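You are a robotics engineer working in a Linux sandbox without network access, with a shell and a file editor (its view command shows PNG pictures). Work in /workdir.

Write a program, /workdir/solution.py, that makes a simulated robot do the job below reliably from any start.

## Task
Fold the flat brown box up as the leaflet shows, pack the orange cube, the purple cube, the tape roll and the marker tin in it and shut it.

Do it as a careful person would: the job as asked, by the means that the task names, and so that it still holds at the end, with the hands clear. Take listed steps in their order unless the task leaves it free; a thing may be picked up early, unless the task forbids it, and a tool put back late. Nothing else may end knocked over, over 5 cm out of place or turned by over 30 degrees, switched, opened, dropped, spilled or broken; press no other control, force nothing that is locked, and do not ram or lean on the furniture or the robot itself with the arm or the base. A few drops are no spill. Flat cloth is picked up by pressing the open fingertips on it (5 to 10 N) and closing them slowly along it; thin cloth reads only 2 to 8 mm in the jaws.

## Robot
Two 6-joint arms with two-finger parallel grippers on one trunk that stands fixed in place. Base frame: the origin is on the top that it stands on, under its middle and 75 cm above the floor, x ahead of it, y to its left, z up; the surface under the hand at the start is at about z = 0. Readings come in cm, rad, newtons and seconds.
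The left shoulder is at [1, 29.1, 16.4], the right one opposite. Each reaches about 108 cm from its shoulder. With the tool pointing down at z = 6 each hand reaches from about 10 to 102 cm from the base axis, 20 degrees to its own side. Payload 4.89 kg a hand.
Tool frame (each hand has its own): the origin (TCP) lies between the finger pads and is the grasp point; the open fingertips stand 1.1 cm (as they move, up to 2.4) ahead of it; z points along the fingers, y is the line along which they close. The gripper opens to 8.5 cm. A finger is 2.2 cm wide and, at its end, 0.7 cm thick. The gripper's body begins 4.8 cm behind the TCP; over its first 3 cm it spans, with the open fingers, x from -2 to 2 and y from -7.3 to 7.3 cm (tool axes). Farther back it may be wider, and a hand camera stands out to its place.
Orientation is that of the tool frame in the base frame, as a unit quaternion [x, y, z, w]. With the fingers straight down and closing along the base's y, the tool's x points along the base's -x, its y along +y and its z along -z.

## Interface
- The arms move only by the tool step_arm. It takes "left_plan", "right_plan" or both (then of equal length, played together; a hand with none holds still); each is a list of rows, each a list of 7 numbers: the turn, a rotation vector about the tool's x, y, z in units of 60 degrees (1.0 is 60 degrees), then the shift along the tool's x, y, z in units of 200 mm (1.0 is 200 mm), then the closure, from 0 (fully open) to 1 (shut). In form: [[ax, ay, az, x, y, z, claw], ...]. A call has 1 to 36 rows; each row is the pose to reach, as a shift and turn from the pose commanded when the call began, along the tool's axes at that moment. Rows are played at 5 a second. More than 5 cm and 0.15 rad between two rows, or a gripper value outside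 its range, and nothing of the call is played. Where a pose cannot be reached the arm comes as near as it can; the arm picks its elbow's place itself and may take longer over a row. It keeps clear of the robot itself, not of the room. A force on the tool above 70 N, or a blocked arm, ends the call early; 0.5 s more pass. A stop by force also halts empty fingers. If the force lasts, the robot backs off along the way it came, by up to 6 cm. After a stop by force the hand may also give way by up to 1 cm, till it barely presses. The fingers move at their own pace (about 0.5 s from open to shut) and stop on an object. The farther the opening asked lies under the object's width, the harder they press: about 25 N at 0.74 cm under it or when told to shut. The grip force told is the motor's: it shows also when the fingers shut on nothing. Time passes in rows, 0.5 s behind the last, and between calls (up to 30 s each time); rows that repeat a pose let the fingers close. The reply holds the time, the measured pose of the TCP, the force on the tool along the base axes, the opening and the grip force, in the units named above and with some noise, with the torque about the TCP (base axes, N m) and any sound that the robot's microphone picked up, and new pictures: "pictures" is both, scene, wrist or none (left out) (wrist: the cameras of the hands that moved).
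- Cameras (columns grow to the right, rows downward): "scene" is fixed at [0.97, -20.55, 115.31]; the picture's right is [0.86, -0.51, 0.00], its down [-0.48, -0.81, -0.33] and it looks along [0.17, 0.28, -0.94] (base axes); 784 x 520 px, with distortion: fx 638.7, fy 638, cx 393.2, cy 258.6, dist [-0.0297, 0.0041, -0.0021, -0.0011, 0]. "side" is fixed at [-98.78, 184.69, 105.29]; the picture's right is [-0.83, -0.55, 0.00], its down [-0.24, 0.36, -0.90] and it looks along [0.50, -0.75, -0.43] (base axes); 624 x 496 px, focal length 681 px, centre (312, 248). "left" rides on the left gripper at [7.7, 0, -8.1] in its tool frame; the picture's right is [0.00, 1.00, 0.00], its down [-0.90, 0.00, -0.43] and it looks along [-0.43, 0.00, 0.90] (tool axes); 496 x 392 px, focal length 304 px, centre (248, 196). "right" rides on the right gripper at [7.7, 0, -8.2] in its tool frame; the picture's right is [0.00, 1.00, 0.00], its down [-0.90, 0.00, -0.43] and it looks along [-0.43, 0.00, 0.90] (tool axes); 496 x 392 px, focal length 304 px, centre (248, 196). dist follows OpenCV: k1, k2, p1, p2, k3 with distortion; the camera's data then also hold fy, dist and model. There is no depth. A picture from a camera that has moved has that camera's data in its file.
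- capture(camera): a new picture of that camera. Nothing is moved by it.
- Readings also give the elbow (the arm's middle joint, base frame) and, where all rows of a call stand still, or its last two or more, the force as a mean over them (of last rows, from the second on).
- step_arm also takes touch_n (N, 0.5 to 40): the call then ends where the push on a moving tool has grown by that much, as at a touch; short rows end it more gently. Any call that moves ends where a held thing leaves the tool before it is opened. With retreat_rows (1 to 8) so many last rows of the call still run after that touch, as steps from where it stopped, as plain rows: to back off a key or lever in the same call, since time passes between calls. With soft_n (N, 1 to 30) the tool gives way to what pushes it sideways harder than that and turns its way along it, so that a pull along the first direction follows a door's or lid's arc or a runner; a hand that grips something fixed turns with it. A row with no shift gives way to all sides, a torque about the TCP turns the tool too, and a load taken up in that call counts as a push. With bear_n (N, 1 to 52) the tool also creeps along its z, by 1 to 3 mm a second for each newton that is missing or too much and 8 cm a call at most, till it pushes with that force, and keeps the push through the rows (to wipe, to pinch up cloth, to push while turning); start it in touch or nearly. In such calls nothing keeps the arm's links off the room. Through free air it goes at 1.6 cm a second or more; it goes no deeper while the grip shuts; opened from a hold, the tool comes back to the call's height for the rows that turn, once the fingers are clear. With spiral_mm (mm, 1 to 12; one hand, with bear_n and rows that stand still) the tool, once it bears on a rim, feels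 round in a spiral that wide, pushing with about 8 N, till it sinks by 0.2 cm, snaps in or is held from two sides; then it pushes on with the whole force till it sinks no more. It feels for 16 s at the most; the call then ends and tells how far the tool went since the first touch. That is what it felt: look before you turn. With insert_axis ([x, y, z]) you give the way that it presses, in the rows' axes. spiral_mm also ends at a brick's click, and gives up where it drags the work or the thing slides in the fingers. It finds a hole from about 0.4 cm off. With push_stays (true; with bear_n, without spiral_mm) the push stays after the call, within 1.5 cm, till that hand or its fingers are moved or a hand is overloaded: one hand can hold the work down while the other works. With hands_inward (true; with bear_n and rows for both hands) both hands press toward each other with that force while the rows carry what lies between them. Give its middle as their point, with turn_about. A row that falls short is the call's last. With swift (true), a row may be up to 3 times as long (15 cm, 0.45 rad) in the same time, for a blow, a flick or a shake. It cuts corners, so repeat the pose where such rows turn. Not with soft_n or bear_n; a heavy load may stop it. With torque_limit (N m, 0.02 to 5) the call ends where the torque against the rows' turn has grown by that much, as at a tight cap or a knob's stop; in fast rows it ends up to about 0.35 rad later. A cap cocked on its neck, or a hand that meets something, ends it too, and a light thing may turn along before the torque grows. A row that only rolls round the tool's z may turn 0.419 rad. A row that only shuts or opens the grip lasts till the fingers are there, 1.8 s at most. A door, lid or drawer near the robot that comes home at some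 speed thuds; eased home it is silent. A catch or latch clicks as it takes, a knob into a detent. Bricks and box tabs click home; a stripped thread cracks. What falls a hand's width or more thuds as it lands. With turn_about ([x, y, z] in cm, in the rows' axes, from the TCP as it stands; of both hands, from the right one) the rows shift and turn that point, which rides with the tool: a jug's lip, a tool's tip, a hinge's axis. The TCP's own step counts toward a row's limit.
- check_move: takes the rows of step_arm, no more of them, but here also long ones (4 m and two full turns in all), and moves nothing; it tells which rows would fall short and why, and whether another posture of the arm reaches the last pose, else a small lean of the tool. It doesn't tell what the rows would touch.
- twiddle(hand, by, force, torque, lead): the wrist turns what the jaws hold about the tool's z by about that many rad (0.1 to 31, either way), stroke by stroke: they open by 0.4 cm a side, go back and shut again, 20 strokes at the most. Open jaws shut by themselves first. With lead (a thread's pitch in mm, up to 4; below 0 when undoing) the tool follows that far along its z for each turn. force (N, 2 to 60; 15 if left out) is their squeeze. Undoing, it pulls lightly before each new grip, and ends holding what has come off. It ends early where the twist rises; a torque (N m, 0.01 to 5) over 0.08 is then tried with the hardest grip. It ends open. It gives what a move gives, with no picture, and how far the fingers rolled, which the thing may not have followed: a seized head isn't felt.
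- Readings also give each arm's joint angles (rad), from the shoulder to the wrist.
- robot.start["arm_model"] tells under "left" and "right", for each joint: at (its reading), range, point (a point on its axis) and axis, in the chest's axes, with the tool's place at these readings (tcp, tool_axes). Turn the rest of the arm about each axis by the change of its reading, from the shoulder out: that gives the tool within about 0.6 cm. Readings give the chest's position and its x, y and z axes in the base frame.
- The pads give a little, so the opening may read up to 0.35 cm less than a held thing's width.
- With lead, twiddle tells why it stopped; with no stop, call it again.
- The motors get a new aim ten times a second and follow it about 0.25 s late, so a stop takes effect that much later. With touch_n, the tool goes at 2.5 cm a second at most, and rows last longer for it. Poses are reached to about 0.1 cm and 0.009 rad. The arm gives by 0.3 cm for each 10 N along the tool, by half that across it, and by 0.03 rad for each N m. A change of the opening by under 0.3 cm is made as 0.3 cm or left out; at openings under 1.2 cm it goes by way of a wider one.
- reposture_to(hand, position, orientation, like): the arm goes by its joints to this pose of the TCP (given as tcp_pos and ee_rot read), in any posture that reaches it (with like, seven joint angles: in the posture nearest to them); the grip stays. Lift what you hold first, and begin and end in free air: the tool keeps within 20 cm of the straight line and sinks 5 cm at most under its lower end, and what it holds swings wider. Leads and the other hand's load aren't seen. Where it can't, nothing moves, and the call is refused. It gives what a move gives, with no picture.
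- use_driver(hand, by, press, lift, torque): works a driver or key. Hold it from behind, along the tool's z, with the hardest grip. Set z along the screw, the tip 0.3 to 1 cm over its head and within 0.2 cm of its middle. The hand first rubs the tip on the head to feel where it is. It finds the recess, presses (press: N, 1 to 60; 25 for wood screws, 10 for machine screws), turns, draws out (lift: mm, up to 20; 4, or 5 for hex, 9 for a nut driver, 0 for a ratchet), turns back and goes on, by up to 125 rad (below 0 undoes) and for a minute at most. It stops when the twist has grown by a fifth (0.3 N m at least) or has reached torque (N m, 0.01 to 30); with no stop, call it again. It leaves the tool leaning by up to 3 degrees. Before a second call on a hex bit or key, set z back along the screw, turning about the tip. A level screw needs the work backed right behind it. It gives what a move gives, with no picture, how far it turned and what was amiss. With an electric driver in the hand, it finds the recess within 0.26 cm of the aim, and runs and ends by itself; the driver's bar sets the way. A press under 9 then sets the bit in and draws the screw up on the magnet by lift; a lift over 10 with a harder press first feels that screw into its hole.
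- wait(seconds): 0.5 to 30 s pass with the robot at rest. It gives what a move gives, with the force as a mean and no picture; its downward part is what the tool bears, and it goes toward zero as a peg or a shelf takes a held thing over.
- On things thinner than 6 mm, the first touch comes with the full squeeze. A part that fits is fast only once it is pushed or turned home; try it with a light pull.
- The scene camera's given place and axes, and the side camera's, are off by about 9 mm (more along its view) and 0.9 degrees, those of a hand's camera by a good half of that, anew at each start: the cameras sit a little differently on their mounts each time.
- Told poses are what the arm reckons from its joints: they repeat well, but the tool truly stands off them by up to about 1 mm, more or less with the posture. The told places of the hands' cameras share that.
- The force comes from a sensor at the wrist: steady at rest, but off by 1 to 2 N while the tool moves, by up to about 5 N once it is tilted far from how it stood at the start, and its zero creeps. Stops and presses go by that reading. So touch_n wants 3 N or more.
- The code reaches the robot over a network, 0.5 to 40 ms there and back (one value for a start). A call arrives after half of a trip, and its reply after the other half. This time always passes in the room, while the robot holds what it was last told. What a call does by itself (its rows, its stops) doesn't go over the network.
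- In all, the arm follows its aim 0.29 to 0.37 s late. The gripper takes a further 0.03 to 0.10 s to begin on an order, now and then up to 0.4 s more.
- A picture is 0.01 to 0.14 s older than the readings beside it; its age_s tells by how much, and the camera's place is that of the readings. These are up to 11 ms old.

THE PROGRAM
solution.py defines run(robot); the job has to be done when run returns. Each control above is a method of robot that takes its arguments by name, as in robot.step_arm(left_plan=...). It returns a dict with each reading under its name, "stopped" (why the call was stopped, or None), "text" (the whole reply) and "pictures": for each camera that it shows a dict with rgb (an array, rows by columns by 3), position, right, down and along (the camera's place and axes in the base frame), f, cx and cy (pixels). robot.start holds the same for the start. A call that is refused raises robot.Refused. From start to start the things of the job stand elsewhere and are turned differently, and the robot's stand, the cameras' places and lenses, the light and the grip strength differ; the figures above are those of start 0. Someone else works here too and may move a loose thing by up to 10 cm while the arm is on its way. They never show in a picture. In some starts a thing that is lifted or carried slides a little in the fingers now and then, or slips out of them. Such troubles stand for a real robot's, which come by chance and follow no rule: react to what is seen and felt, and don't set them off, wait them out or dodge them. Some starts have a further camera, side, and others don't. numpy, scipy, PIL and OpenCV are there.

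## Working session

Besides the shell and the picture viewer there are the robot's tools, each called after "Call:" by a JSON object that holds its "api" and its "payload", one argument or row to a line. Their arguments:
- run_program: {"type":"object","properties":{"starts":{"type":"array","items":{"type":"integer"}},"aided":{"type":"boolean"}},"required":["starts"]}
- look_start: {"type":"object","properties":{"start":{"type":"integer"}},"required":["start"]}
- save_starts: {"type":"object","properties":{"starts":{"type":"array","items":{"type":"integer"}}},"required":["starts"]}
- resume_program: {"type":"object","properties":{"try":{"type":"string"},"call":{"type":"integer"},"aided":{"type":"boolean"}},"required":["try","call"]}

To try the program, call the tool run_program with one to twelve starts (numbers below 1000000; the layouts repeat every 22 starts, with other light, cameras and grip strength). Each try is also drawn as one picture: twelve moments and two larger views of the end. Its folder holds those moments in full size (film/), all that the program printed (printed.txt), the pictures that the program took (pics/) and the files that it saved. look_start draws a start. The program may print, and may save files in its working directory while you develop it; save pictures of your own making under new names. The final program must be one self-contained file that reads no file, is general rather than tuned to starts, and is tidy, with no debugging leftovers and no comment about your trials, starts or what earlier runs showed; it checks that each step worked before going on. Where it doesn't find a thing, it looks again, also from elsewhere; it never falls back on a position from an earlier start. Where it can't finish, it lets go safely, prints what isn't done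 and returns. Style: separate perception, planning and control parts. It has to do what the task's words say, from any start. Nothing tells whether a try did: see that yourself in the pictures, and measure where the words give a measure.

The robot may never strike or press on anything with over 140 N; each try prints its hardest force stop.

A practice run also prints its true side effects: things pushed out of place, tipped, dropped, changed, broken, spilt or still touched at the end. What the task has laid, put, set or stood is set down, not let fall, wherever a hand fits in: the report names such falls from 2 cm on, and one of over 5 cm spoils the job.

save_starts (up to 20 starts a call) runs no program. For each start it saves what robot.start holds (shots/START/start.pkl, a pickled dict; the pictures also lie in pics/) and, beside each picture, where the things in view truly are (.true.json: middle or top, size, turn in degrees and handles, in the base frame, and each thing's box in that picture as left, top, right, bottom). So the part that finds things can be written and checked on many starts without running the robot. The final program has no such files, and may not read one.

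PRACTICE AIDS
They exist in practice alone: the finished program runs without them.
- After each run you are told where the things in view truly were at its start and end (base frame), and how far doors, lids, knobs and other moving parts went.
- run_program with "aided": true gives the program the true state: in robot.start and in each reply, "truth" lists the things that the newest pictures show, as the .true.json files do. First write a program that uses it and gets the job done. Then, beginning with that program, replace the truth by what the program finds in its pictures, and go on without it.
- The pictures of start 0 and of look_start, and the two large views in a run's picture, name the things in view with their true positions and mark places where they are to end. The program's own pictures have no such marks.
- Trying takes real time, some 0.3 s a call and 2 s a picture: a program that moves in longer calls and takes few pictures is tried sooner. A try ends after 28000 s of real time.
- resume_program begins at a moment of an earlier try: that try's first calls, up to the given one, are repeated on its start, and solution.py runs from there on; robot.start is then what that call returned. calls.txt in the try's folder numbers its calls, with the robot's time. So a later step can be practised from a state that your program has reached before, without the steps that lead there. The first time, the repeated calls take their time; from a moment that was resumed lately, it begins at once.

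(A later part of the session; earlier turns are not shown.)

```bash
cd /workdir && cat src/50_control.py src/55_eyes.py src/70_job.py
```

```text
# ======================================================================================
# Control
# ======================================================================================
CEILING = 17.0  # goods are carried under this height where that can be done


class Arms:
    """Moves the hands by poses in the base frame and keeps track of what they were told."""
    MAX_ROWS = 36

    def __init__(self, robot):
        self.robot, self.reply = robot, robot.start
        self.aim = {hand: self.pose(hand) for hand in HANDS}
        self.claw = {hand: round(claw_for(self.width(hand)), 1) for hand in HANDS}
        self.pressing = {hand: 0.0 for hand in HANDS}
        self.carrying = {hand: False for hand in HANDS}
        self.clicks = 0

    def note(self, reply):
        self.reply, self.clicks = reply, self.clicks + str(reply.get("heard")).count("click")

    def pose(self, hand):
        return pose(self.reply[hand + "_tcp_pos"], Rotation.from_quat(self.reply[hand + "_ee_rot"]).as_matrix())

    def joints(self, hand):
        return np.delete(self.reply[hand + "_joint angles"], 2)

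    def force(self, hand):
        return np.array(self.reply[hand + "_contact_force"])

    def width(self, hand):
        return self.reply[hand + "_grip_width"]

    def tip(self, hand):
        return apply(self.pose(hand), [0, 0, tip_ahead(self.claw[hand])])

    def balls(self, hand):
        return balls_of(hand, self.joints(hand), claw_for(self.width(hand)))

    def squeeze(self, hand):
        return self.reply[hand + "_gripper_force"]

    def encode(self, hand, rows):
        moves = np.linalg.inv(self.aim[hand]) @ np.array([T for T, _ in rows])
        turns = Rotation.from_matrix(moves[:, :3, :3]).as_rotvec() / (np.pi / 3)
        return np.column_stack([turns, moves[:, :3, 3] / 20, [claw for _, claw in rows]]).tolist()

    def play(self, hand, rows, partner=(), **options):
        """Plays rows of (pose, claw), with as many `partner` rows for the other hand if they are given.
        Returns whether a touch that was asked for ended them."""
        hitches = 0
        while rows:
            turned = [gap(self.aim[hand], T)[1] > 2.8 for T, _ in rows[:self.MAX_ROWS]] + [True]
            part = rows[:turned.index(True)]
            plans = {hand + "_plan": self.encode(hand, part)}
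            if partner:
                plans[other(hand) + "_plan"] = self.encode(other(hand), partner[-len(rows):][:len(part)])
            try:
                self.note(self.robot.step_arm(**plans, **options))
            except self.robot.Refused as refusal:
                raise Failed(f"a move was refused ({refusal})") from None
            stopped = self.reply["stopped"] or "out of reach" * ("out of reach" in self.reply["text"])
            if stopped and "as much as was asked" not in stopped: print("STOP", stopped, self.joints("left"), self.joints("right"))
            row = re.search(r"row (\d+)", stopped)
            done = min(int(row[1]), len(part)) if row else len(part)
            self.aim[hand], self.claw[hand] = part[done - 1]
            if partner:
                self.aim[other(hand)] = partner[done - 1 - len(rows)][0]
            self.pressing[hand], rows = options.get("bear_n", 0.0), rows[done:]
            if not stopped:
                continue
            self.aim[hand], hitches, helper = self.pose(hand), hitches + 1, other(hand)
            if partner and stopped == "out of reach":
                self.aim[helper] = self.pose(helper)
            if f"({helper} hand)" in stopped and self.pressing[helper] and hitches < 4:
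                self.aim[helper] = self.pose(helper)
                self.press(helper, 0.8 * self.pressing[helper])
            elif "as much as was asked" in stopped or ("touch_n" in options and "passed its limit" in stopped):
                return True
            elif stopped == "out of reach":
                raise FellShort(f"the {hand} hand did not reach its pose")
            elif "left the tool" not in stopped or self.carrying[hand] or hitches > 8:
                raise Failed(f"the {hand} hand's move ended early ({stopped})")
            rows, partner = self.bridge(self.aim[hand], self.claw[hand], *part[done - 1], 2.0) + rows, ()
        return False

    @staticmethod
    def bridge(start, start_claw, goal, claw, step):
        """The rows of a straight line, at most `step` cm each."""
        distance, angle = gap(start, goal)
        count = int(max(distance / step, angle / min(0.13, 0.06 * step + 0.02))) + 1
        return [(blend(start, goal, k / count), float(start_claw + (claw - start_claw) * k / count))
                for k in range(1, count + 1)]

    def follow(self, hand, poses, claw=None, step=4.0, settle=0, **options):
        """Goes through poses in straight lines and stands for `settle` rows."""
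        rows = [(self.aim[hand], self.claw[hand])]
        for target in zip(poses, np.broadcast_to(self.claw[hand] if claw is None else claw, len(poses))):
            rows += self.bridge(*rows[-1], *target, step)
        return self.play(hand, rows[1:] + rows[-1:] * settle, **options)

    def shift(self, hand, by, **options):
        return self.follow(hand, [shifted(self.aim[hand], by)], **options)

    def feel(self, hand, by, force=4.0, step=0.12):
        """Moves slowly until the hand touches something; returns whether it did."""
        return self.shift(hand, by, step=step, touch_n=force)

    def grip(self, hand, claw):
        self.play(hand, [(self.aim[hand], claw)] * 3)

    def wait(self, seconds):
        self.note(self.robot.wait(seconds=seconds))

    def press(self, hand, force):
        """Bears straight down on what is under the fingertips and keeps doing so while the other hand works.
        As the arm gives it also pushes sideways, so it then yields to that side."""
        options = dict(bear_n=force, push_stays=True, insert_axis=(-Z @ self.aim[hand][:3, :3]).tolist())
        self.play(hand, [(self.aim[hand], self.claw[hand])] * 10, **options)
        f0=self.force(hand); p0=self.pose(hand)[:3,3]
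        self.play(hand, [(shifted(self.aim[hand], 0.02 * self.force(hand) * [1, 1, 0]), self.claw[hand])] * 4, **options)
        print('   press',f0,self.force(hand),self.pose(hand)[:3,3]-p0)
        self.aim[hand] = self.pose(hand)

    def withdraw(self, hand, by):
        """Moves off from a contact, then takes the measured pose as the aim."""
        sunk = -0.035 * self.pressing[hand] * Z
        self.aim[hand] = shifted(self.aim[hand], sunk)
        with suppress(FellShort):
            self.shift(hand, np.asarray(by) - sunk, step=2.0)
        self.aim[hand] = self.pose(hand)

    def travel(self, scene, hand, goal, claw):
        """Takes a hand through free space to a pose, or to joint angles. Returns False if no way is free."""
        start, neighbour = self.joints(hand), self.balls(other(hand))
        end = goal if goal.ndim == 1 else joints_for(hand, goal)
        claws = {claw_for(self.width(hand))} if self.carrying[hand] else {self.claw[hand], claw}
        room_at = lambda q: np.min([clearance(scene, hand, q, c, neighbour) for c in claws], axis=0)
        low_room_at = lambda q: np.minimum(room_at(q), CEILING - tcp_for(hand, q)[..., 2, 3])
        rules = [(low_room_at, 2.0)] * self.carrying[hand] + [(room_at, 2.3), (room_at, 1.2)]
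        way = next(filter(None, (find_route(rule, start, end, margin) for rule, margin in rules if rule(end) > 0)), None)
        if way is None:
            return False
        dense = tcp_for(hand, np.concatenate([joint_line(a, b, 0.008) for a, b in zip(way, way[1:])]))
        self.aim[hand] = last = self.pose(hand)
        rows = []
        for k, T in enumerate(dense):
            distance, angle = gap(last, T)
            if distance > 3.0 or angle > 0.11 or k == len(dense) - 1:
                rows.append((T, claw))
                last = T
        try:
            self.play(hand, rows + rows[-1:])
        except FellShort:
            return False
        self.aim[hand] = self.pose(hand)
        return True


# ======================================================================================
# Perception: keeping the scene up to date
# ======================================================================================
CARRIED = np.concatenate([ring(3.0, z, 8) for z in (-1.0, 3.0)])
TRAY_SOLID = np.concatenate([ring(TRAY_SIZE / 2, z, 24, True) for z in (0, 3.8)])


class Eyes:
    """Takes pictures with the hands' cameras and enters what they show into the scene."""

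    def __init__(self, robot, arms, scene):
        self.robot, self.arms, self.scene = robot, arms, scene
        self.mounts, self.neutral = dict.fromkeys(HANDS, np.eye(4)), dict.fromkeys(HANDS)

    def look(self, hand):
        picture = self.robot.capture(camera=hand)["pictures"][hand]
        sight = Sight(hand, picture, self.mounts[hand], [self.arms.balls(each) for each in HANDS], self.neutral[hand])
        sight.hidden |= sight.shadow([apply(self.arms.pose(each), CARRIED) for each in HANDS if self.arms.carrying[each]])
        self.neutral[hand] = sight.neutral
        return sight

    def find_furniture(self, sights):
        """Finds the leaflet, the flat blank, the tray and the clutter; returns whether all were found.
        The blank's known outline also shows how the cameras truly sit on their mounts."""
        scene = self.scene
        find_leaflet = partial(find_pattern, sights, "leaflet", planar(44, 0, 0), (27, 48, 60), (1.5, 1.5, 5))
        leaflet = find_leaflet(strictness=0.4) if scene.leaflet is None else scene.leaflet
        outlines = [card_outline(sight, leaflet) for sight in sights]
        boxes = box_candidates(outlines, scene.angles, planar(25, 0, 0), (26, 50, 180), 4)
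        fit = max((fit_box(outlines, box, scene.angles, {}, loose_mounts=True) for box in boxes), key=lambda fit: fit.overlap)
        print('   survey fit', round(fit.agreement, 2), round(fit.overlap, 2), fit.length)
        if fit.agreement < 0.85 or fit.length < 200:
            return False
        self.mounts = {hand: self.mounts[hand] @ fit.mounts[hand] for hand in HANDS}
        for sight in sights:
            sight.pose = sight.pose @ fit.mounts[sight.hand]
        leaflet, tray = find_leaflet(), find_pattern(sights, "tray", planar(28, 0, 0), (30, 85, 90), (2, 2, 9))
        if leaflet is None or tray is None:
            return False
        scene.box, scene.leaflet, scene.tray = fit.box, leaflet, tray
        scene.clutter = find_clutter(sights, [apply(leaflet, LEAFLET_SOLID), apply(tray, TRAY_SOLID)]
                                     + [apply(fit.box, slab) for slab in SLABS.values()])
        return True

    def find_box(self, sights, outcomes, spans):
        """Finds where the box lies, within `spans` of where it was, and which outcome, a set of crease angles, it
        shows. The lid, and creases that are far from that outcome, are entered as they are seen.
        Returns whether the box was found."""
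        scene, outlines = self.scene, [card_outline(sight, self.scene.leaflet) for sight in sights]
        watched = {name: 25.0 for outcome in outcomes for name in outcome if name != "rim"}
        shapes = [{**scene.angles, **outcome} for outcome in outcomes]
        sound = lambda fit: fit.agreement > 0.75 and fit.overlap > 0.8 and fit.length > 35

        def best_fit(boxes):
            fits = [(fit_box(outlines, box, angles, {**slack(angles), **watched}), angles) for box in boxes for angles in shapes]
            return max(fits, key=lambda both: both[0].overlap - 0.0005 * departure(both[0].angles, both[1]))

        fit, angles = best_fit([scene.box])
        if not sound(fit) or fit.agreement < 0.85:
            fit, angles = best_fit([scene.box, *box_candidates(outlines, shapes[0], scene.box, spans, 3)])
        print('   fit', round(fit.agreement, 2), round(fit.overlap, 2), fit.length, {n: round(fit.angles[n]) for n in watched})
        if sound(fit):
            as_seen = [name for name in watched if name in ("back", "lid") or abs(fit.angles[name] - angles[name]) > 11]
            scene.angles.update(angles, **{name: fit.angles[name] for name in as_seen})
            scene.box = fit_box(outlines, fit.box, scene.angles, slack(scene.angles)).box
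        return sound(fit)

    def confirm_box(self, hands):
        """Refines the box's place from close by; returns False if it is not where it was thought to be."""
        scene = self.scene
        outlines = [card_outline(self.look(hand), scene.leaflet) for hand in hands]
        fit = fit_box(outlines, scene.box, scene.angles, slack(scene.angles), sway=0.2)
        distance, angle = gap(scene.box, fit.box)
        print('   confirm', round(fit.agreement, 2), round(fit.overlap, 2), fit.length, round(distance, 2), round(np.degrees(angle), 1))
        if fit.length < 12:
            return fit.overlap > 0.6
        if fit.agreement < 0.6 or distance + 15 * angle > 1.5:
            return False
        scene.box = fit.box
        return True

    def find_good(self, sights, name, near, span):
        """Looks for a good within `span` of a pose; returns whether it is there."""
        scene, turns = self.scene, 45 * (GOODS[name].period == 90)
        near, found = shifted(near, (GOODS_LEVEL - near[2, 3]) * Z), None
        for look in (look for look in PATTERNS if look.startswith(name) and found is None):
            found = find_pattern(sights, look, near, (span, span, turns), (0.6, 0.6, 10))
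        if found is not None:
            scene.forget(name)
            inside = np.linalg.inv(scene.box) @ found
            if np.abs(inside[:2, 3]).max() < 9:
                scene.packed[name] = inside
            else:
                scene.goods[name], scene.clutter = found, scene.clutter.cleared(found[:3, 3], GOODS[name].width / 2 + 2.2)
        return found is not None


def slack(angles):
    """How far the creases that bear a raised panel may be off their reckoned angles."""
    return {name: 4.0 for name, panel in PANELS.items() if name != "rim" and (angles[name] or "ear" in name and angles[panel.parent])}


def departure(angles, expected):
    return max(abs(angles[name] - expected[name]) for name in PANELS)




# ======================================================================================
# The job
# ======================================================================================
# Two rounds of survey poses for the left hand: x, y, the camera's side, and the wrist's lean toward the robot.
SURVEYS = [[(30, 25, 0, 0), (38, 30, 180, 10), (28, 48, 90, 0), (26, 62, 90, 0), (30, 60, 0, 0), (24, 22, 270, 0)],
           [(30, 15, 45, 0), (34, 18, 180, 15), (36, 35, 0, 0), (40, 55, 180, 5), (22, 72, 0, 0), (30, 45, 270, 0)]]
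SURVEY_HEIGHT = 42.0

# For each stroke, the crease angles that it should leave, then those that it leaves when it goes wrong halfway.
OUTCOMES = {**{name: [{name: 84}] for name in SIDES + EARS},
            "inner": [{"front": 47, "rim": 2, "inner": 23}, {"front": 0, "rim": 2, "inner": 65}],
            "roll": [{"front": 90, "rim": 90, "inner": 90}, {"front": 60, "rim": 30, "inner": 70}],
            "flap": [{"flap": 60}],
            **{name: [LET_GO, {"back": 0, "lid": 50}] for name in WINGS},
            "shut": [{"back": 90, "lid": 90}, {"back": 70, "lid": 50}]}


class Job(Folder, Packer):
    """The steps of the job, each checked and repeated if it did not work."""

    def survey(self):
        """Looks over the table and finds the things of the job."""
        arms, scene, eyes = self.arms, self.scene, self.eyes
        for hand in HANDS:
            arms.follow(hand, way_up(hand, arms.pose(hand), SURVEY_HEIGHT + 2), step=2.0)
        for spots in SURVEYS:
            sights = []
            for hand, (x, y, facing, lean) in product(HANDS, spots):
                side = -MIRROR[hand]
                if arms.travel(scene, hand, pose((x, side * y, SURVEY_HEIGHT), upright(side * facing, lean, 180)), 0.0):
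                    sights.append(eyes.look(hand))
            if eyes.find_furniture(sights):
                break
        else:
            raise Failed("the flat box, its leaflet and the tray were not all found")
        unseen = [name for name in GOODS if not eyes.find_good(sights, name, scene.tray, 16)]
        for name in unseen:
            self.search(name, scene.tray)
        blank = apply(scene.box, box_points(scene.angles)[::4])
        for hand, again in product(HANDS, (False, True)):
            with suppress(Failed):
                sights.append(eyes.look(self.view(blank, (34, 40), [hand], again)))
        if not eyes.find_furniture(sights):
            self.inspect()

    def work(self, todo, stroke_for, act, claw=1.0):
        """Makes strokes, and looks at what each did, until `todo` names none."""
        angles, trouble = self.scene.angles, "it does not stay folded"
        for _ in range(len(todo()) + 5):
            if not todo():
                break
            before, name = dict(angles), todo()[0]
            try:
                plan = self.take_up(lambda: [stroke_for(each, angles) for each in todo()], claw)
                name = plan.stroke.name
                act(plan)
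            except Failed as error:
                trouble = error
                if isinstance(error, FellShort):
                    self.scene.trust /= 2
                print('RETRY', error)
                self.back_off()
            outcomes = OUTCOMES[name]
            self.inspect(*outcomes, *[{key: before[key] for key in outcome} for outcome in outcomes[:1]])
        if todo():
            raise Failed(f"{todo()[0]}: {trouble}")
        self.scene.trust = 1.0

    def fold_body(self):
        self.work(lambda: self.unfolded(SIDES), flap_stroke, lambda plan: self.fold_flap(plan, 6.0))
        self.work(lambda: self.unfolded(EARS), ear_stroke, self.fold_ear)
        self.work(lambda: ["inner"] * len(self.unfolded(["front"], 30)), flap_stroke, self.raise_front)
        self.work(lambda: ["roll"] * bool(self.unfolded(["front", "rim"], 80)), roll_stroke, self.roll_inner)

    def fold_lid(self):
        self.work(lambda: self.unfolded(["flap"], 40), flap_stroke, lambda plan: self.fold_flap(plan, 3.0))
        self.scene.slack_wing = choose_slack_wing(self.scene)
        print('slack', self.scene.slack_wing)
        chosen = choose_lid_grip(self.scene)
        stroke_for = lambda name, angles: lid_stroke(name, angles, *([] if stands_up(angles) else chosen))
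        self.work(lambda: self.unfolded(WINGS, SLACK_WING), stroke_for, self.fold_back_and_wings, claw_for(RIDING_WIDTH))

    def pack(self):
        scene = self.scene
        for _ in range(12):
            if not scene.goods:
                self.count_goods()
            if not scene.goods:
                break
            name = next(name for name in GOODS if name in scene.goods)
            near = scene.goods[name]
            try:
                plan = self.make_room(lambda: [pack_stroke(scene, name)])
                print('pack', name, plan.hand, round(plan.room, 1), round(plan.score, 1), 't', round(self.arms.reply['time_s']))
                self.take(plan)
                self.put(plan)
            except Failed as error:
                print('RETRY', error)
                near = next((self.arms.pose(hand) for hand in HANDS if self.arms.carrying[hand]), near)
                self.back_off()
                self.search(name, planar(*near[:2, 3], 0))
        if len(scene.packed) < len(GOODS):
            raise Failed("not in the box: " + ", ".join(name for name in GOODS if name not in scene.packed))

    def close(self):
        self.work(lambda: ["shut"] * bool(self.unfolded(["back"], 75) or slope(self.scene.angles) < 172), shut_stroke, self.shut, STRADDLING_CLAW)


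def run(robot):
    arms, scene = Arms(robot), Scene()
    job = Job(arms, scene, Eyes(robot, arms, scene))
    steps = [("find the things", job.survey), ("fold the box's walls", job.fold_body), ("fold its lid", job.fold_lid),
             ("pack the goods", job.pack), ("shut the box", job.close)]
    for done, (_, step) in enumerate(steps):
        try:
            step()
        except Failed as error:
            with suppress(Failed):
                job.back_off()
            print(f"Stopped, because {error}. Not done:", "; ".join(name for name, _ in steps[done:]))
            return
    print("The box is folded, packed and shut.")
```

```bash
cd /workdir && sed -n 1,300p src/60_folder.py
```

```text
# ======================================================================================
# Control: getting the hands and the box into place
# ======================================================================================
PARKING = np.array([[pan, lift, elbow, lift + elbow, np.pi / 2, 0.0] for pan in np.arange(-1.8, 1.5, 0.2)
                    for lift, elbow in ((-0.3, 1.75), (-0.5, 1.7), (0.1, 1.3))])


class Bench:
    """The two hands at the box. Points and orientations are given in the box's frame."""

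    def __init__(self, arms, scene, eyes):
        self.arms, self.scene, self.eyes = arms, scene, eyes

    def tip(self, hand):
        return apply(np.linalg.inv(self.scene.box), self.arms.tip(hand))

    def unfolded(self, names, least=70):
        return [name for name in names if self.scene.angles[name] < least]

    def direction(self, v):
        return self.scene.box[:3, :3] @ v

    def trace(self, hand, points, R, claw=1.0, finger=0, step=0.8, settle=0, **options):
        """Takes the fingertips through points."""
        claws = np.broadcast_to(claw, len(points))
        poses = [self.scene.box @ at_tip(p, R, c, finger) for p, c in zip(points, claws)]
        return self.arms.follow(hand, poses, claws, step, settle, **options)

    def release(self, hand):
        if self.arms.pressing[hand]:
            self.arms.withdraw(hand, 7 * Z)

    def step_aside(self, hand, busy, places=()):
        """Parks a hand clear of `busy`, the balls of the other arm's coming poses, and of the box's coming places."""
        arms = self.arms
        self.release(hand)
        parking = np.vstack([arms.joints(hand), PARKING])
        parking[:, 5] = np.clip(parking[0, 5], -2.0, 2.0)
        balls = balls_of(hand, parking, arms.claw[hand])
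        rooms = [ball_gaps(balls, GUARD, each, GUARD) for each in [*np.reshape(busy, (-1, len(RADII), 3)), arms.balls(other(hand))]]
        rooms += [clearance(replace(self.scene, box=box), hand, parking, arms.claw[hand]) for box in [self.scene.box, *places]]
        room, effort = np.min(rooms, 0), np.abs(parking - parking[0])[:, :3].sum(1)
        for i in np.argsort(effort - 2 * np.minimum(room, 4))[:6]:
            if room[i] > 0 and (i == 0 or arms.travel(self.scene, hand, parking[i], arms.claw[hand])):
                return
        raise Failed(f"the {hand} arm has no free way to step aside")

    def bring(self, hand, goal, claw, later=(), places=()):
        """Takes a hand to a pose in the base frame. The other arm makes room for it, for its `later` poses,
        and for the box in the `places` that it is to pass."""
        arms = self.arms
        self.release(hand)
        busy = balls_of(hand, joints_for(hand, np.array([goal, *later])), claw)
        crowded = len(places) or ball_gaps(busy, GUARD, arms.balls(other(hand)), GUARD).min() < 1.0
        if not crowded and arms.travel(self.scene, hand, goal, claw):
            return
        self.step_aside(other(hand), busy, places)
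        if not arms.travel(self.scene, hand, goal, claw):
            passing = balls_of(hand, joint_line(arms.joints(hand), joints_for(hand, goal), 0.3), claw)
            self.step_aside(other(hand), np.concatenate([busy, passing]), places)
            self.reach(hand, goal, claw)

    def reach(self, hand, goal, claw=1.0):
        """Takes a hand to a pose in the base frame while the other stays where it is."""
        if not self.arms.travel(self.scene, hand, goal, claw):
            raise Failed(f"the {hand} hand has no free way to its work")

    def bring_both(self, plan, claw):
        goals = {plan.hand: (self.scene.box @ plan.work[0], claw), other(plan.hand): (self.scene.box @ plan.helps[0][0], 1.0)}
        apart = lambda hand: ball_gaps(balls_of(hand, joints_for(hand, goals[hand][0]), 1.0), GUARD, self.arms.balls(other(hand)), GUARD)
        for first in sorted(HANDS, key=apart, reverse=True):
            self.bring(first, *goals[first])
            if self.arms.travel(self.scene, other(first), *goals[other(first)]):
                return
        raise Failed("the hands have no free way to their work")

    def back_off(self):
        """After a mishap: sets down what is carried, lets go of the box and lifts both hands."""
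        arms = self.arms
        for hand in HANDS:
            self.release(hand)
        for hand in HANDS:
            if arms.carrying[hand]:
                arms.carrying[hand] = False
                if arms.width(hand) > 1.5:
                    arms.feel(hand, -arms.tip(hand)[2] * Z, step=0.4)
            if arms.width(hand) > 0.12 and (arms.squeeze(hand) > 3 or arms.width(hand) < 3):
                arms.grip(hand, claw_for(max(arms.width(hand) + 2.0, 5.0)))
            if arms.tip(hand)[2] < 26:
                arms.withdraw(hand, 7 * Z)

    def view(self, points, distances, hands=HANDS, elsewhere=False, shapes=()):
        """Takes one hand's camera to where it has a good view of the points; returns that hand.
        If it is to look from `elsewhere`, the hand has to turn well away from how it stands."""
        arms = self.arms
        for hand in HANDS:
            self.release(hand)
        for attempt in range(3):
            views = []
            for hand in (hand for hand in hands if not arms.carrying[hand]):
                found = plan_views(self.scene, hand, arms.joints(hand), arms.claw[hand], arms.balls(other(hand)),
                                   points, distances, shapes)
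                views += [view for view in found if not elsewhere or gap(view[2], arms.pose(hand))[1] > 1.3][:3]
            for merit, hand, goal in sorted(views, key=lambda view: -view[0]):
                if (merit > 0.45 or attempt == 2) and arms.travel(self.scene, hand, goal, arms.claw[hand]):
                    print('   view', hand, round(merit, 2), attempt)
                    return hand
            nearest = sorted(HANDS, key=lambda hand: np.linalg.norm((arms.tip(hand) - points.mean(0))[:2]))[attempt == 0]
            with suppress(Failed):
                self.step_aside(nearest, [np.linspace(points.mean(0), points.mean(0) + 60 * Z, len(RADII))])
        raise Failed("no hand gets a view")

    def inspect(self, *outcomes):
        """Looks at the box, and updates where it lies and which of these sets of crease angles it shows."""
        angles, sights = self.scene.angles, []
        outcomes = outcomes or [{name: angles[name] for name in ("back", "lid") if slope(angles) > 10}]
        points = [box_points(angles)[::6]] + [apply(panel_frame(name, angles), edge_points(PANELS[name].outline, 1.5, 0))
                                              for outcome in outcomes[:1] for name in outcome]
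        for attempt in range(4):
            hand = self.view(apply(self.scene.box, np.concatenate(points)), (34, 42, 50)[attempt // 2:],
                             elsewhere=attempt > 0, shapes=[{**angles, **outcome} for outcome in outcomes])
            sights = sights[-1:] + [self.eyes.look(hand)]
            if self.eyes.find_box(sights, outcomes, (14, 14, 48) if attempt < 2 else (24, 24, 180)):
                return
        raise Failed("the box is not seen as it should be")

    def pin(self, hand, keys, force=40.0):
        """Presses the box down with the shut fingers, from the first key pose at the second."""
        target = self.scene.box @ keys[1]
        self.arms.follow(hand, [shifted(target, 0.8 * Z)], step=1.5)
        if not self.arms.feel(hand, -1.6 * Z):
            raise Failed("there is nothing to press on")
        self.arms.press(hand, force)
        print('   pin', self.tip(hand).round(1), keys[1][:3, 2].round(1), self.arms.force(hand))

    def slide(self, way):
        """Slides the box along a way, as far as one grip takes it."""
        arms, scene = self.arms, self.scene
        for hand, keys, claw, count in plan_slides(scene, way):
            poses = way[:count] @ keys[1]
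            with suppress(Failed):
                self.bring(hand, scene.box @ keys[0], claw, poses[::-3], way[:count][::-2])
                break
        else:
            raise Failed("no hand can slide the box")
        if not self.eyes.confirm_box([hand]):
            return
        if claw:
            arms.follow(hand, [scene.box @ keys[1]], step=1.5)
            arms.follow(hand, [arms.aim[hand]] * 3, [claw_for(1.4), claw_for(0.9), 1.0], settle=1)
            if arms.width(hand) < 0.12:
                arms.withdraw(hand, 7 * Z)
                raise Failed("the wall is not between the fingers")
            if arms.follow(hand, [*poses[2::2], poses[-1]], step=2.5, settle=1, touch_n=12.0):
                print('   BUMP', arms.force(hand))
                count = 1 + np.argmin([gap(T, arms.pose(hand))[0] + 15 * gap(T, arms.pose(hand))[1] for T in poses])
            arms.grip(hand, claw)
        else:
            self.drag(hand, way[:count], keys[1])
        scene.box = way[count - 1]
        arms.withdraw(hand, 7 * Z)

    def drag(self, hand, way, grip):
        """Drags the flat blank by friction; the fingers slip a little, so they go farther than it should."""
        arms = self.arms
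        arms.follow(hand, [shifted(self.scene.box @ grip, 0.8 * Z)], step=1.5)
        if not arms.feel(hand, -1.6 * Z):
            raise Failed("there is nothing to press on")
        arms.shift(hand, -0.45 * Z, settle=2)
        sunk = (arms.aim[hand] - way[0] @ grip)[2, 3] * Z
        arms.follow(hand, shifted(way[1:] @ grip, sunk), step=1.5, settle=2)

    def tow(self, way, hand, hold):
        """Takes the box along a way by the lid that a hand holds."""
        self.step_aside(other(hand), balls_of(hand, joints_for(hand, way[::3] @ hold), 1.0), way[::3])
        self.arms.follow(hand, way[1:] @ hold, step=1.2, settle=2)
        self.scene.box = way[-1]

    def make_room(self, strokes_for, holding=None):
        """Moves the box, if need be, to where one of the strokes has room. Returns the plan."""
        scene, goal = self.scene, None
        for attempt in range(10):
            strokes, table = strokes_for(), Table(scene, holding)
            fitting = [stroke for stroke in strokes if table.room_at(scene.box[None], stroke.points)[0] > (-1.2 if holding else -0.3)]
            plans = [plan_stroke(scene, stroke) for stroke in fitting]
            plan = max(filter(None, plans), key=lambda plan: plan.score, default=None)
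            if plan is not None and plan.score > 1.0:
                return plan
            table.explore()
            if goal is None or not np.isfinite(table.effort[goal[1]]) or table.is_near(goal[1]):
                goal = table.best_of(strokes)
            if goal is None and (plan is None or plan.room < 0):
                raise Failed(f"there is no place with room for the {strokes[0].name}")
            if goal is None or plan and plan.room > min(0.2, goal[2].room - 0.3) and plan.score > goal[2].score - 0.5 - attempt / 10:
                return plan
            print('  move to', table.place(goal[1])[:2, 3], yaw_of(table.place(goal[1])).round(), 'for', goal[2].stroke.name, round(goal[2].room, 1))
            if holding:
                self.tow(table.way_to(goal[1]), *holding)
            else:
                self.slide(table.way_to(goal[1]))
                self.inspect()
        raise Failed("the box does not come to a place with room to work")

    def take_up(self, strokes_for, claw=1.0):
        """Makes room for one of the strokes and brings both hands there. Returns the plan."""
        for _ in range(4):
            plan = self.make_room(strokes_for)
            print('plan', plan.stroke.name, plan.hand, round(plan.room, 1), round(plan.score, 1), 'off', plan.offset, 'z', plan.work[0][:3, 2].round(1), 't', round(self.arms.reply['time_s']))
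            self.bring_both(plan, claw)
            if self.eyes.confirm_box(HANDS):
                return plan
            self.inspect()
        raise Failed("the box does not stay where it was seen")


# ======================================================================================
# Control: the folds
# ======================================================================================
class Folder(Bench):
    """Carries out the planned strokes."""

    def find_edge(self, hand, R, flap, offset, deg):
        """Feels for the edge of a flap that stands at about this angle, and returns the angle that it has.
        A flap that is a little off the table meets the fingers' thicker part, so they try again higher up."""
        arms, inward = self.arms, self.direction(-flap.outward)
        edge = flap_point(flap, offset, *flap.length * heading(deg)[:2])
        self.trace(hand, [edge * [1, 1, 0] + 1.6 * flap.outward + 0.6 * Z], R, step=2.0, settle=3)
        zero, beyond = arms.force(hand), lambda: (self.tip(hand) - edge) @ flap.outward
        on_table = arms.feel(hand, -1.2 * Z)
        if self.tip(hand)[2] > 0.26:
            raise Failed("the card's edge is not where it was seen")
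        if edge[2] > 0.3 or not on_table:
            arms.shift(hand, (edge[2] - np.interp(deg, [8, 14], [0.25, 0.9]) - self.tip(hand)[2]) * Z)
        while arms.feel(hand, (beyond() + 0.1) * inward, 6.0) and beyond() > FINGER + 0.24 and deg < 10:
            arms.follow(hand, [shifted(arms.aim[hand], by - 0.3 * inward) for by in (0 * Z, 0.25 * Z)], settle=1)
            deg += np.degrees(0.3 / flap.length)
            print('   higher', self.tip(hand).round(2), deg)
        arms.shift(hand, 0.1 * inward - 0.03 * Z, settle=2)
        while beyond() > -0.3:
            push = arms.force(hand) - zero
            missing = 14.5 - deg / 5 + push @ inward + 0.6 * max(push[2], 0)
            print('   edge', self.tip(hand).round(2), (self.scene.box[:3, :3].T @ push).round(1))
            if missing < 1.0:
                return deg
            arms.shift(hand, min(0.025 * missing + 0.03, 0.2) * inward, settle=2)
        raise Failed("the card's edge is not where it was seen")

    def fold_flap(self, plan, hold):
        """Bears on a flap's edge, so that friction takes it along, folds it over and holds it while the crease sets."""
        hand, name, R = plan.hand, plan.stroke.name, plan.work[0][:3, :3]
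        flap, peak, start = FLAPS[name], PEAKS[name.split()[-1]], max(self.scene.angles[name], 0.0)
        self.pin(other(hand), plan.helps[0], 47.0)
        if start > 30:
            edge = flap_point(flap, plan.offset, *flap.length * heading(start)[:2]) + FINGER * flap.outward - 0.9 * Z
            self.trace(hand, [edge + 2.0 * flap.outward], R, step=2.0)
        else:
            start = self.find_edge(hand, R, flap, plan.offset, start)
            edge = apply(np.linalg.inv(self.scene.box) @ self.arms.aim[hand], [0, 0, tip_ahead(1.0)])
        swept = [(flap.length - 0.45) * (heading(deg) - heading(start)) for deg in np.arange(start, 101, 5)]
        point = lambda deg: pressing_point(flap, plan.offset, deg)
        self.trace(hand, [edge + out * flap.outward + up * Z for out, up, _ in swept]
                   + [point(deg) for deg in np.linspace(100, peak, 7)], R)
        self.arms.wait(hold)
        self.eyes.check(self.scene, 'peak', hand)
        clear = flap_point(flap, plan.offset, 4.0 if name == "inner" else 3.0, flap.length - 1.0)
        self.trace(hand, [point(deg) for deg in (peak - 20, 100)] + [clear, clear + 5 * Z], R, step=1.5)
        self.scene.angles[name] = 0.55 * peak

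    def fold_ear(self, plan):
        hand, name, R = plan.hand, plan.stroke.name, plan.work[0][:3, :3]
        self.pin(other(hand), plan.helps[0])
        path = ear_path(name, self.scene.angles, R, 16)
        self.trace(hand, path[:1], R, step=2.0, settle=1)
        if self.trace(hand, path[1:], R, touch_n=12.0):
            raise Failed("the ear is caught")
        self.arms.wait(2.5)
        self.scene.angles[name] = 84
        self.eyes.check(self.scene, 'peak', hand)
        self.trace(hand, [*path[-2:7:-1], path[8] + 6 * Z], R, step=1.5)

    def raise_front(self, plan):
        """Bends the inner wall up, takes it between the fingers and pulls the front wall up by it."""
        hand, R = plan.hand, plan.work[0][:3, :3]
        self.fold_flap(plan, 0.5)
        self.arms.press(other(hand), 25.0)
        self.trace(hand, [(0, -16.2, 9), (0, -16.2, 2.3)], R, 0.25, step=2.0)
        self.trace(hand, [(0, -15.55, 2.3)], R, 1.0, step=0.15, settle=2)
        self.eyes.check(self.scene, 'pinched', hand)
        if self.arms.width(hand) < 0.12:
            raise Failed("the inner wall is not between the fingers")
        arc = [(0, -9.9 - 5.65 * cos, 2.3 + 5.65 * sin) for cos, sin, _ in map(heading, np.linspace(0, 91, 14))]
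        self.trace(hand, arc, R)
        self.arms.wait(2.0)
        self.trace(hand, [(0, -11.0, 7.8), (0, -12.5, 8), (0, -12.5, 13)], R, [1.0, 0.1, 0.1], step=1.0)
        self.scene.angles.update(front=47, inner=23)

    def roll_inner(self, plan):
        """Pushes the inner wall over the ears, pinches it to the front wall and presses its tabs home."""
        arms, hand, helper, x, R = self.arms, plan.hand, other(plan.hand), plan.offset, plan.work[0][:3, :3]
        clicks = arms.clicks
```

```bash
cd /workdir && sed -n 301,570p src/60_folder.py
```

```text
        self.pin(helper, plan.helps[0])
        self.trace(hand, [(x, -17, 7.5)], R, step=2.0)
        arc = [(x, -10.2 + 3.4 * sin - 0.5 * cos, 5.6 + 3.0 * cos + 0.3 * sin) for cos, sin, _ in map(heading, range(15, 96, 10))]
        self.trace(hand, [(x, -12, 8), (x, -10.7, 8.4), *arc], R)
        self.eyes.check(self.scene, 'arc', hand)
        inside, wide = int(np.sign(R[1, 1])), claw_for(5.0)
        self.trace(hand, [(x, -6.2, 6.3)] * 8, R, np.linspace(1, wide, 8), inside)
        self.trace(hand, [(x, -5.6, 4.0), (x, -5.6, 2.0)], R, wide, inside, step=0.4)
        self.eyes.check(self.scene, 'down', hand)
        pinch = lambda widths: self.trace(hand, [(x, -10.1 + max(w, 0.95) / 2, 2.0) for w in widths], R,
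                                          [claw_for(w) for w in widths], step=0.2, settle=3)
        pinch((3.5, 2.5, 1.8))
        self.eyes.check(self.scene, 'pinch', hand)
        self.release(helper)
        for width in (1.3, 1.0, 0.7, 0.0):
            pinch((width,))
        self.eyes.check(self.scene, 'pinched', hand)
        self.scene.angles.update(front=90, rim=90, inner=90)
        self.latch(hand, shifted(plan.helps[1], [0, 0.2, 0.3]), clicks + 2)
        arms.grip(hand, claw_for(3.0))
        arms.withdraw(hand, 9 * Z)

    def latch(self, pincher, keys, clicks):
        """Presses on the rim while the pinch is eased and renewed, until the tabs have clicked and the rim is level."""
        arms, hand = self.arms, other(pincher)
        self.reach(hand, self.scene.box @ keys[0])
        for _ in range(3):
            self.pin(hand, keys, 46.0)
            for width in (1.3, 1.0, 0.0) * 3:
                arms.grip(pincher, claw_for(width))
            self.eyes.check(self.scene, 'ratchet', hand)
            astray = max(RIM_Y - self.tip(hand)[1], 0.0)
            self.release(hand)
            if arms.clicks >= clicks and astray < 0.3:
                return
            keys = shifted(keys, 0.4 * astray * Y)

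    def ride(self, plan):
        """Bears on the lid's far edge with the inside of the rear finger and so swings the lid up.
        Returns the hand's orientation without the lean that the ride adds."""
        arms, hand, box = self.arms, plan.hand, self.scene.box
        points, leans = riding_way(self.scene.angles)
        R = turn(X, leans[0]) @ plan.work[0][:3, :3]
        poses = np.array([box @ riding_pose(R, point + plan.offset * X, lean) for point, lean in zip(points, leans)])
        self.pin(other(hand), plan.helps[0])
        arms.follow(hand, [box @ plan.work[1]], step=2.0, settle=1)
        if not arms.feel(hand, -0.7 * Z):
            droop = np.interp(apply(box, points[0])[0], [TABLE_REAR - 20, TABLE_REAR - 9], [1.0, -0.05])
            arms.shift(hand, -droop * Z)
        arms.shift(hand, self.direction(-2.0 * Y), step=0.5, settle=1)
        t=arms.feel(hand, self.direction(-1.6 * Y), 5.0); print('   bears',t,box[:3,:3].T@(arms.aim[hand]-poses[0])[:3,3])
        found = (arms.aim[hand] - poses[0])[:3, 3] + self.direction(-0.05 * Y)
        self.eyes.check(self.scene, 'on', hand)
        fading = np.clip(np.linspace(1.5, -1.5, len(poses)), 0, 1)[:, None]
        arms.follow(hand, shifted(poses, fading * found), step=1.5, settle=2)
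        self.eyes.check(self.scene, 'ridden', hand)
        return R

    def take_lid(self, hand, poses):
        """Squeezes the flap to the upright lid, which folds it, and takes hold of both."""
        arms = self.arms
        for goal, (*_, width) in zip(poses, SQUEEZING):
            arms.follow(hand, [self.scene.box @ goal], claw_for(width), step=0.4, settle=2)
            if arms.width(hand) > width + 0.7:
                raise Failed("the flap does not fold between the fingers")
        for _ in range(3):
            arms.grip(hand, 1.0)
            print('   grip', arms.width(hand), arms.squeeze(hand))
            if arms.squeeze(hand) > 10:
                break
            arms.grip(hand, claw_for(1.3))
        self.check_lid(hand)

    def check_lid(self, holder):
        if not 0.45 < self.arms.width(holder) < 1.6:
            raise Failed("the lid is not between the fingers")

    def grip_height(self, hand, R, x):
        """How far above its usual place the hand holds the lid. A lid that a raised back wall bears gives way
        as the fingers slide down it, so it is pushed on until the wall lies on the table."""
        if not stands_up(self.scene.angles):
            return 0.0
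        usual = self.scene.box @ raising_pose(R, x, 0)
        self.arms.follow(hand, [shifted(usual, -0.5 * Z)], step=0.2, touch_n=12.0)
        print('   height', (self.arms.pose(hand) - usual)[:3, 3], self.arms.force(hand))
        return (self.arms.pose(hand) - usual)[2, 3] + 0.1

    def raise_back(self, hand, R, x, higher):
        """Stands the back wall up by the held lid, pulls both straight and keeps them so while their creases set.
        Returns by how much the fingers have slid up the lid."""
        arms, squeeze = self.arms, self.arms.squeeze(hand)
        poses = shifted([self.scene.box @ raising_pose(R, x, back, squeeze) for back in range(4, 83, 6)], higher * Z)
        arms.follow(hand, poses, step=0.3, settle=2)
        pulled = 0.0
        while pulled < 1.4 and arms.force(hand)[2] > -4.0:
            print('   pull', pulled, arms.force(hand), arms.width(hand))
            arms.shift(hand, 0.25 * Z, settle=2)
            pulled += 0.25
        arms.wait(8.0)
        self.eyes.check(self.scene, 'back up', hand)
        slid = max(pulled - 0.4, 0.0)
        arms.follow(hand, shifted(poses[-4:-3], slid * Z), step=0.7)
        return slid

    def fold_back_and_wings(self, plan):
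        """Takes hold of the lid, stands the back wall up by it, and holds it while the other hand folds its wings."""
        arms, scene, hand = self.arms, self.scene, plan.hand
        R = self.ride(plan)
        try:
            arms.press(other(hand), 25.0)
            self.take_lid(hand, squeezing_poses(R, plan.offset, scene.angles))
            higher = self.grip_height(hand, R, plan.offset)
            higher += self.raise_back(hand, R, plan.offset, higher)
            hold = shifted(plan.work[-1], higher * HELD_AXES @ Z)
            arms.follow(hand, [scene.box @ hold], step=0.7, settle=1)
            scene.angles.update(HELD)
            self.release(other(hand))
            self.eyes.check(self.scene, 'held', hand)
            for _ in range(5):
                self.check_lid(hand)
                strokes = [wing_stroke(name, scene.angles, hand, hold) for name in self.unfolded(WINGS, SLACK_WING)]
                if strokes:
                    self.fold_wing(self.make_room(lambda: strokes, (hand, hold)))
        finally:
            scene.angles.update(LET_GO)
            arms.follow(hand, [arms.aim[hand]] * 4, [claw_for(width) for width in (2.0, 3.5, 5.0, 7.0)], settle=3)
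            arms.withdraw(hand, 7 * Z)

    def sweep_wing(self, holder, sign, R, peak):
        """Pushes a wing of the held lid round and returns the angle that it has reached. The push twists the lid
        in its grip and pries that open, so the holding hand turns against it by as much as its opening tells."""
        arms, up = self.arms, self.direction(HELD_AXES @ Z)
        held, width, pivot, twist = arms.aim[holder], arms.width(holder), arms.tip(holder), 0.0
        reached = -25
        for end in (10, 22, 33, 44, 56, 72, 90, 108, peak):
            count = (end - reached) // 6 + 1
            shares = np.minimum(np.arange(1, count + 3) / count, 1)
            pried = np.degrees(np.clip(arms.width(holder) - width, 0, 0.7) / 2.2)
            wanted = np.interp(end, [0, 30, 56, 90], [0, pried + 4.0, pried + 4.0, 0.5 * pried])
            pushing = [self.scene.box @ at_tip(wing_point(sign, R, deg), R) for deg in reached + shares * (end - reached)]
            holding = [hinge(pivot, up, sign * deg) @ held for deg in twist + shares * (wanted - twist)]
            try:
                arms.play(other(holder), [(T, 1.0) for T in pushing], [(T, 1.0) for T in holding])
            except FellShort:
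                self.scene.trust /= 2
                print('RETRY wing fell short')
                break
            reached, twist = end, wanted
            print('      ', end, round(twist, 1), arms.width(holder), np.linalg.norm(arms.force(other(holder))).round(1), end='')
        arms.follow(holder, [held], step=0.5, settle=1)
        return reached

    def fold_wing(self, plan):
        """Folds a wing of the held lid and keeps it so while its crease sets. If it does not push back on the
        fingers then, or the grip stays pried open, the fingers have slipped past it."""
        arms, holder, name, keys = self.arms, plan.hand, plan.stroke.name, plan.helps[0]
        hand, sign, R, firm = other(holder), SIGN[name.split()[0]], keys[0][:3, :3], name != self.scene.slack_wing
        print('wing', name, round(plan.room, 1), round(plan.score, 1), 't', round(self.arms.reply['time_s']))
        peak, rest = (PEAKS["wing"], FIRM_WING) if firm else (PEAKS["slack wing"], SLACK_WING)
        self.reach(hand, self.scene.box @ keys[0])
        self.check_lid(holder)
        self.trace(hand, [wing_point(sign, R, -25)], R, step=1.5, settle=3)
        zero, width = arms.force(hand), arms.width(holder)
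        reached, slipped = self.sweep_wing(holder, sign, R, peak), False
        if reached == peak:
            if firm:
                arms.feel(hand, self.direction(HELD_AXES @ [-0.3 * sign, 0.7, 0]), 9.0)
            arms.wait(14.0 if firm else 5.0)
            slipped = np.linalg.norm(arms.force(hand) - zero) < 2.4 or arms.width(holder) >= width + 0.25
            print('   wing push', np.linalg.norm(arms.force(hand) - zero).round(1))
            self.eyes.check(self.scene, 'wing', hand)
        self.scene.angles[name] = 0.0 if slipped else rest * max(reached, 0) / peak
        way_back = np.array([wing_point(sign, R, deg) for deg in np.linspace(reached - 15, min(reached - 15, 30), 8)])
        self.trace(hand, way_back + slipped * 2.5 * HELD_AXES @ Z, R, step=1.5)

    def push_lid(self, hand, way):
        """Pushes the lid along a way, a short stretch at a time."""
        for poses in np.array_split(way, len(way) // 5):
            if self.arms.follow(hand, self.scene.box @ poses, step=0.8, touch_n=15.0):
                raise Failed("the lid is caught")
            self.eyes.check(self.scene, 'push', hand)

    def shut(self, plan):
        """Pushes the lid up and over from behind, tucks its slack wing in and presses it down."""
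        arms, hand, helper, x, R = self.arms, plan.hand, other(plan.hand), plan.offset, plan.work[0][:3, :3]
        self.pin(helper, plan.helps[0], 35.0)
        self.push_lid(hand, standing_way(R, x, self.scene.angles))
        arms.wait(5.0)
        self.push_lid(hand, shutting_way(R, x, TUCKING))
        self.scene.angles.update(back=87, lid=60)
        self.release(helper)
        above, fence = self.scene.box @ plan.helps[1]
        self.reach(helper, above)
        arms.follow(helper, [fence], step=1.5)
        self.push_lid(hand, shutting_way(R, x, SHUTTING))
        arms.feel(hand, -0.9 * Z, 5.0)
        arms.wait(6.0)
        self.eyes.check(self.scene, 'shut', hand)
        arms.withdraw(hand, 7 * Z)
        arms.withdraw(helper, self.direction([0, -2, 7]))
        arms.wait(10.0)


# ======================================================================================
# Control: the packing
# ======================================================================================
class Packer(Bench):
    """Carries the goods into the box."""

    def take(self, plan):
        """Takes a good up where it is seen from just above."""
        arms, scene, hand, name = self.arms, self.scene, plan.hand, plan.stroke.name
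        width, planned = GOODS[name].width, scene.goods[name]
        self.bring(hand, plan.offset[0], claw_for(width + 2.5), scene.box @ plan.work)
        if not self.eyes.find_good([self.eyes.look(hand)], name, planned, 1.5) or gap(planned, scene.goods[name])[1] > 0.3:
            raise Failed(f"the {name} is no longer where it was seen")
        grasp = scene.goods[name] @ np.linalg.inv(planned) @ plan.offset[1]
        arms.follow(hand, [shifted(grasp, 4.5 * Z)], step=1.5)
        if arms.follow(hand, [grasp], step=0.45, settle=1, touch_n=8.0):
            raise Failed(f"the fingers do not pass the {name}")
        arms.grip(hand, 1.0)
        print('   took', name, arms.width(hand), arms.squeeze(hand), arms.force(hand))
        if abs(arms.width(hand) - width) > 0.7:
            arms.grip(hand, claw_for(width + 2.5))
            raise Failed(f"the {name} is not between the fingers")
        scene.forget(name)
        arms.carrying[hand] = True
        arms.shift(hand, 9 * Z, step=1.5)

    def put(self, plan):
        """Sets the held good down in the box."""
        arms, scene, hand, name = self.arms, self.scene, plan.hand, plan.stroke.name
        width = GOODS[name].width
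        self.bring(hand, scene.box @ plan.work[0], 1.0)
        if not self.eyes.confirm_box([hand]):
            self.inspect()
            self.bring(hand, scene.box @ plan.work[0], 1.0)
        if abs(arms.width(hand) - width) > 0.7:
            raise Failed(f"the {name} slipped out of the fingers")
        arms.follow(hand, [scene.box @ shifted(plan.work[1], 2.0 * Z)], step=1.5, settle=1)
        arms.feel(hand, -2.6 * Z, 4.0, 0.2)
        print('   put', name, self.tip(hand), arms.width(hand), arms.force(hand))
        arms.carrying[hand] = False
        arms.grip(hand, claw_for(width + 1.2))
        spot = planar(*arms.tip(hand)[:2], 0)
        arms.withdraw(hand, 9 * Z)
        if not self.eyes.find_good([self.eyes.look(hand)], name, spot, 5):
            raise Failed(f"the {name} is not where it was set down")

    def search(self, name, near):
        """Looks for a good near a pose, then in the box and on the tray, then all over the table."""
        self.scene.forget(name)
        wide = [planar(x, y, 0) for y in (0, -30, 30, -60, 60) for x in (15, 42)]
        for k, place in enumerate([near, self.scene.box, self.scene.tray, near, *wide]):
            with suppress(Failed):
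                hand = self.view(apply(place, ring(11.0, 2.0, 12)), (28, 36), elsewhere=k == 3)
                if self.eyes.find_good([self.eyes.look(hand)], name, place, 20):
                    return
        raise Failed(f"the {name} is nowhere to be seen")

    def count_goods(self):
        """Makes sure that all goods lie in the box."""
        sight = self.eyes.look(self.view(apply(self.scene.box, ring(9.0, 2.0, 12, True)), (28, 36)))
        for name in [name for name in GOODS if not self.eyes.find_good([sight], name, self.scene.box, 11)]:
            self.search(name, self.scene.box)
```

```bash
cd /workdir && cat /tmp/kin_a.txt | cut -c1-170 | tail -60; echo ------; cat /tmp/kin_b.txt | cut -c1-170 | tail -60; awk 'length>120 && !/print\(/' src/*.py | wc -l
```

```text
------
49
```

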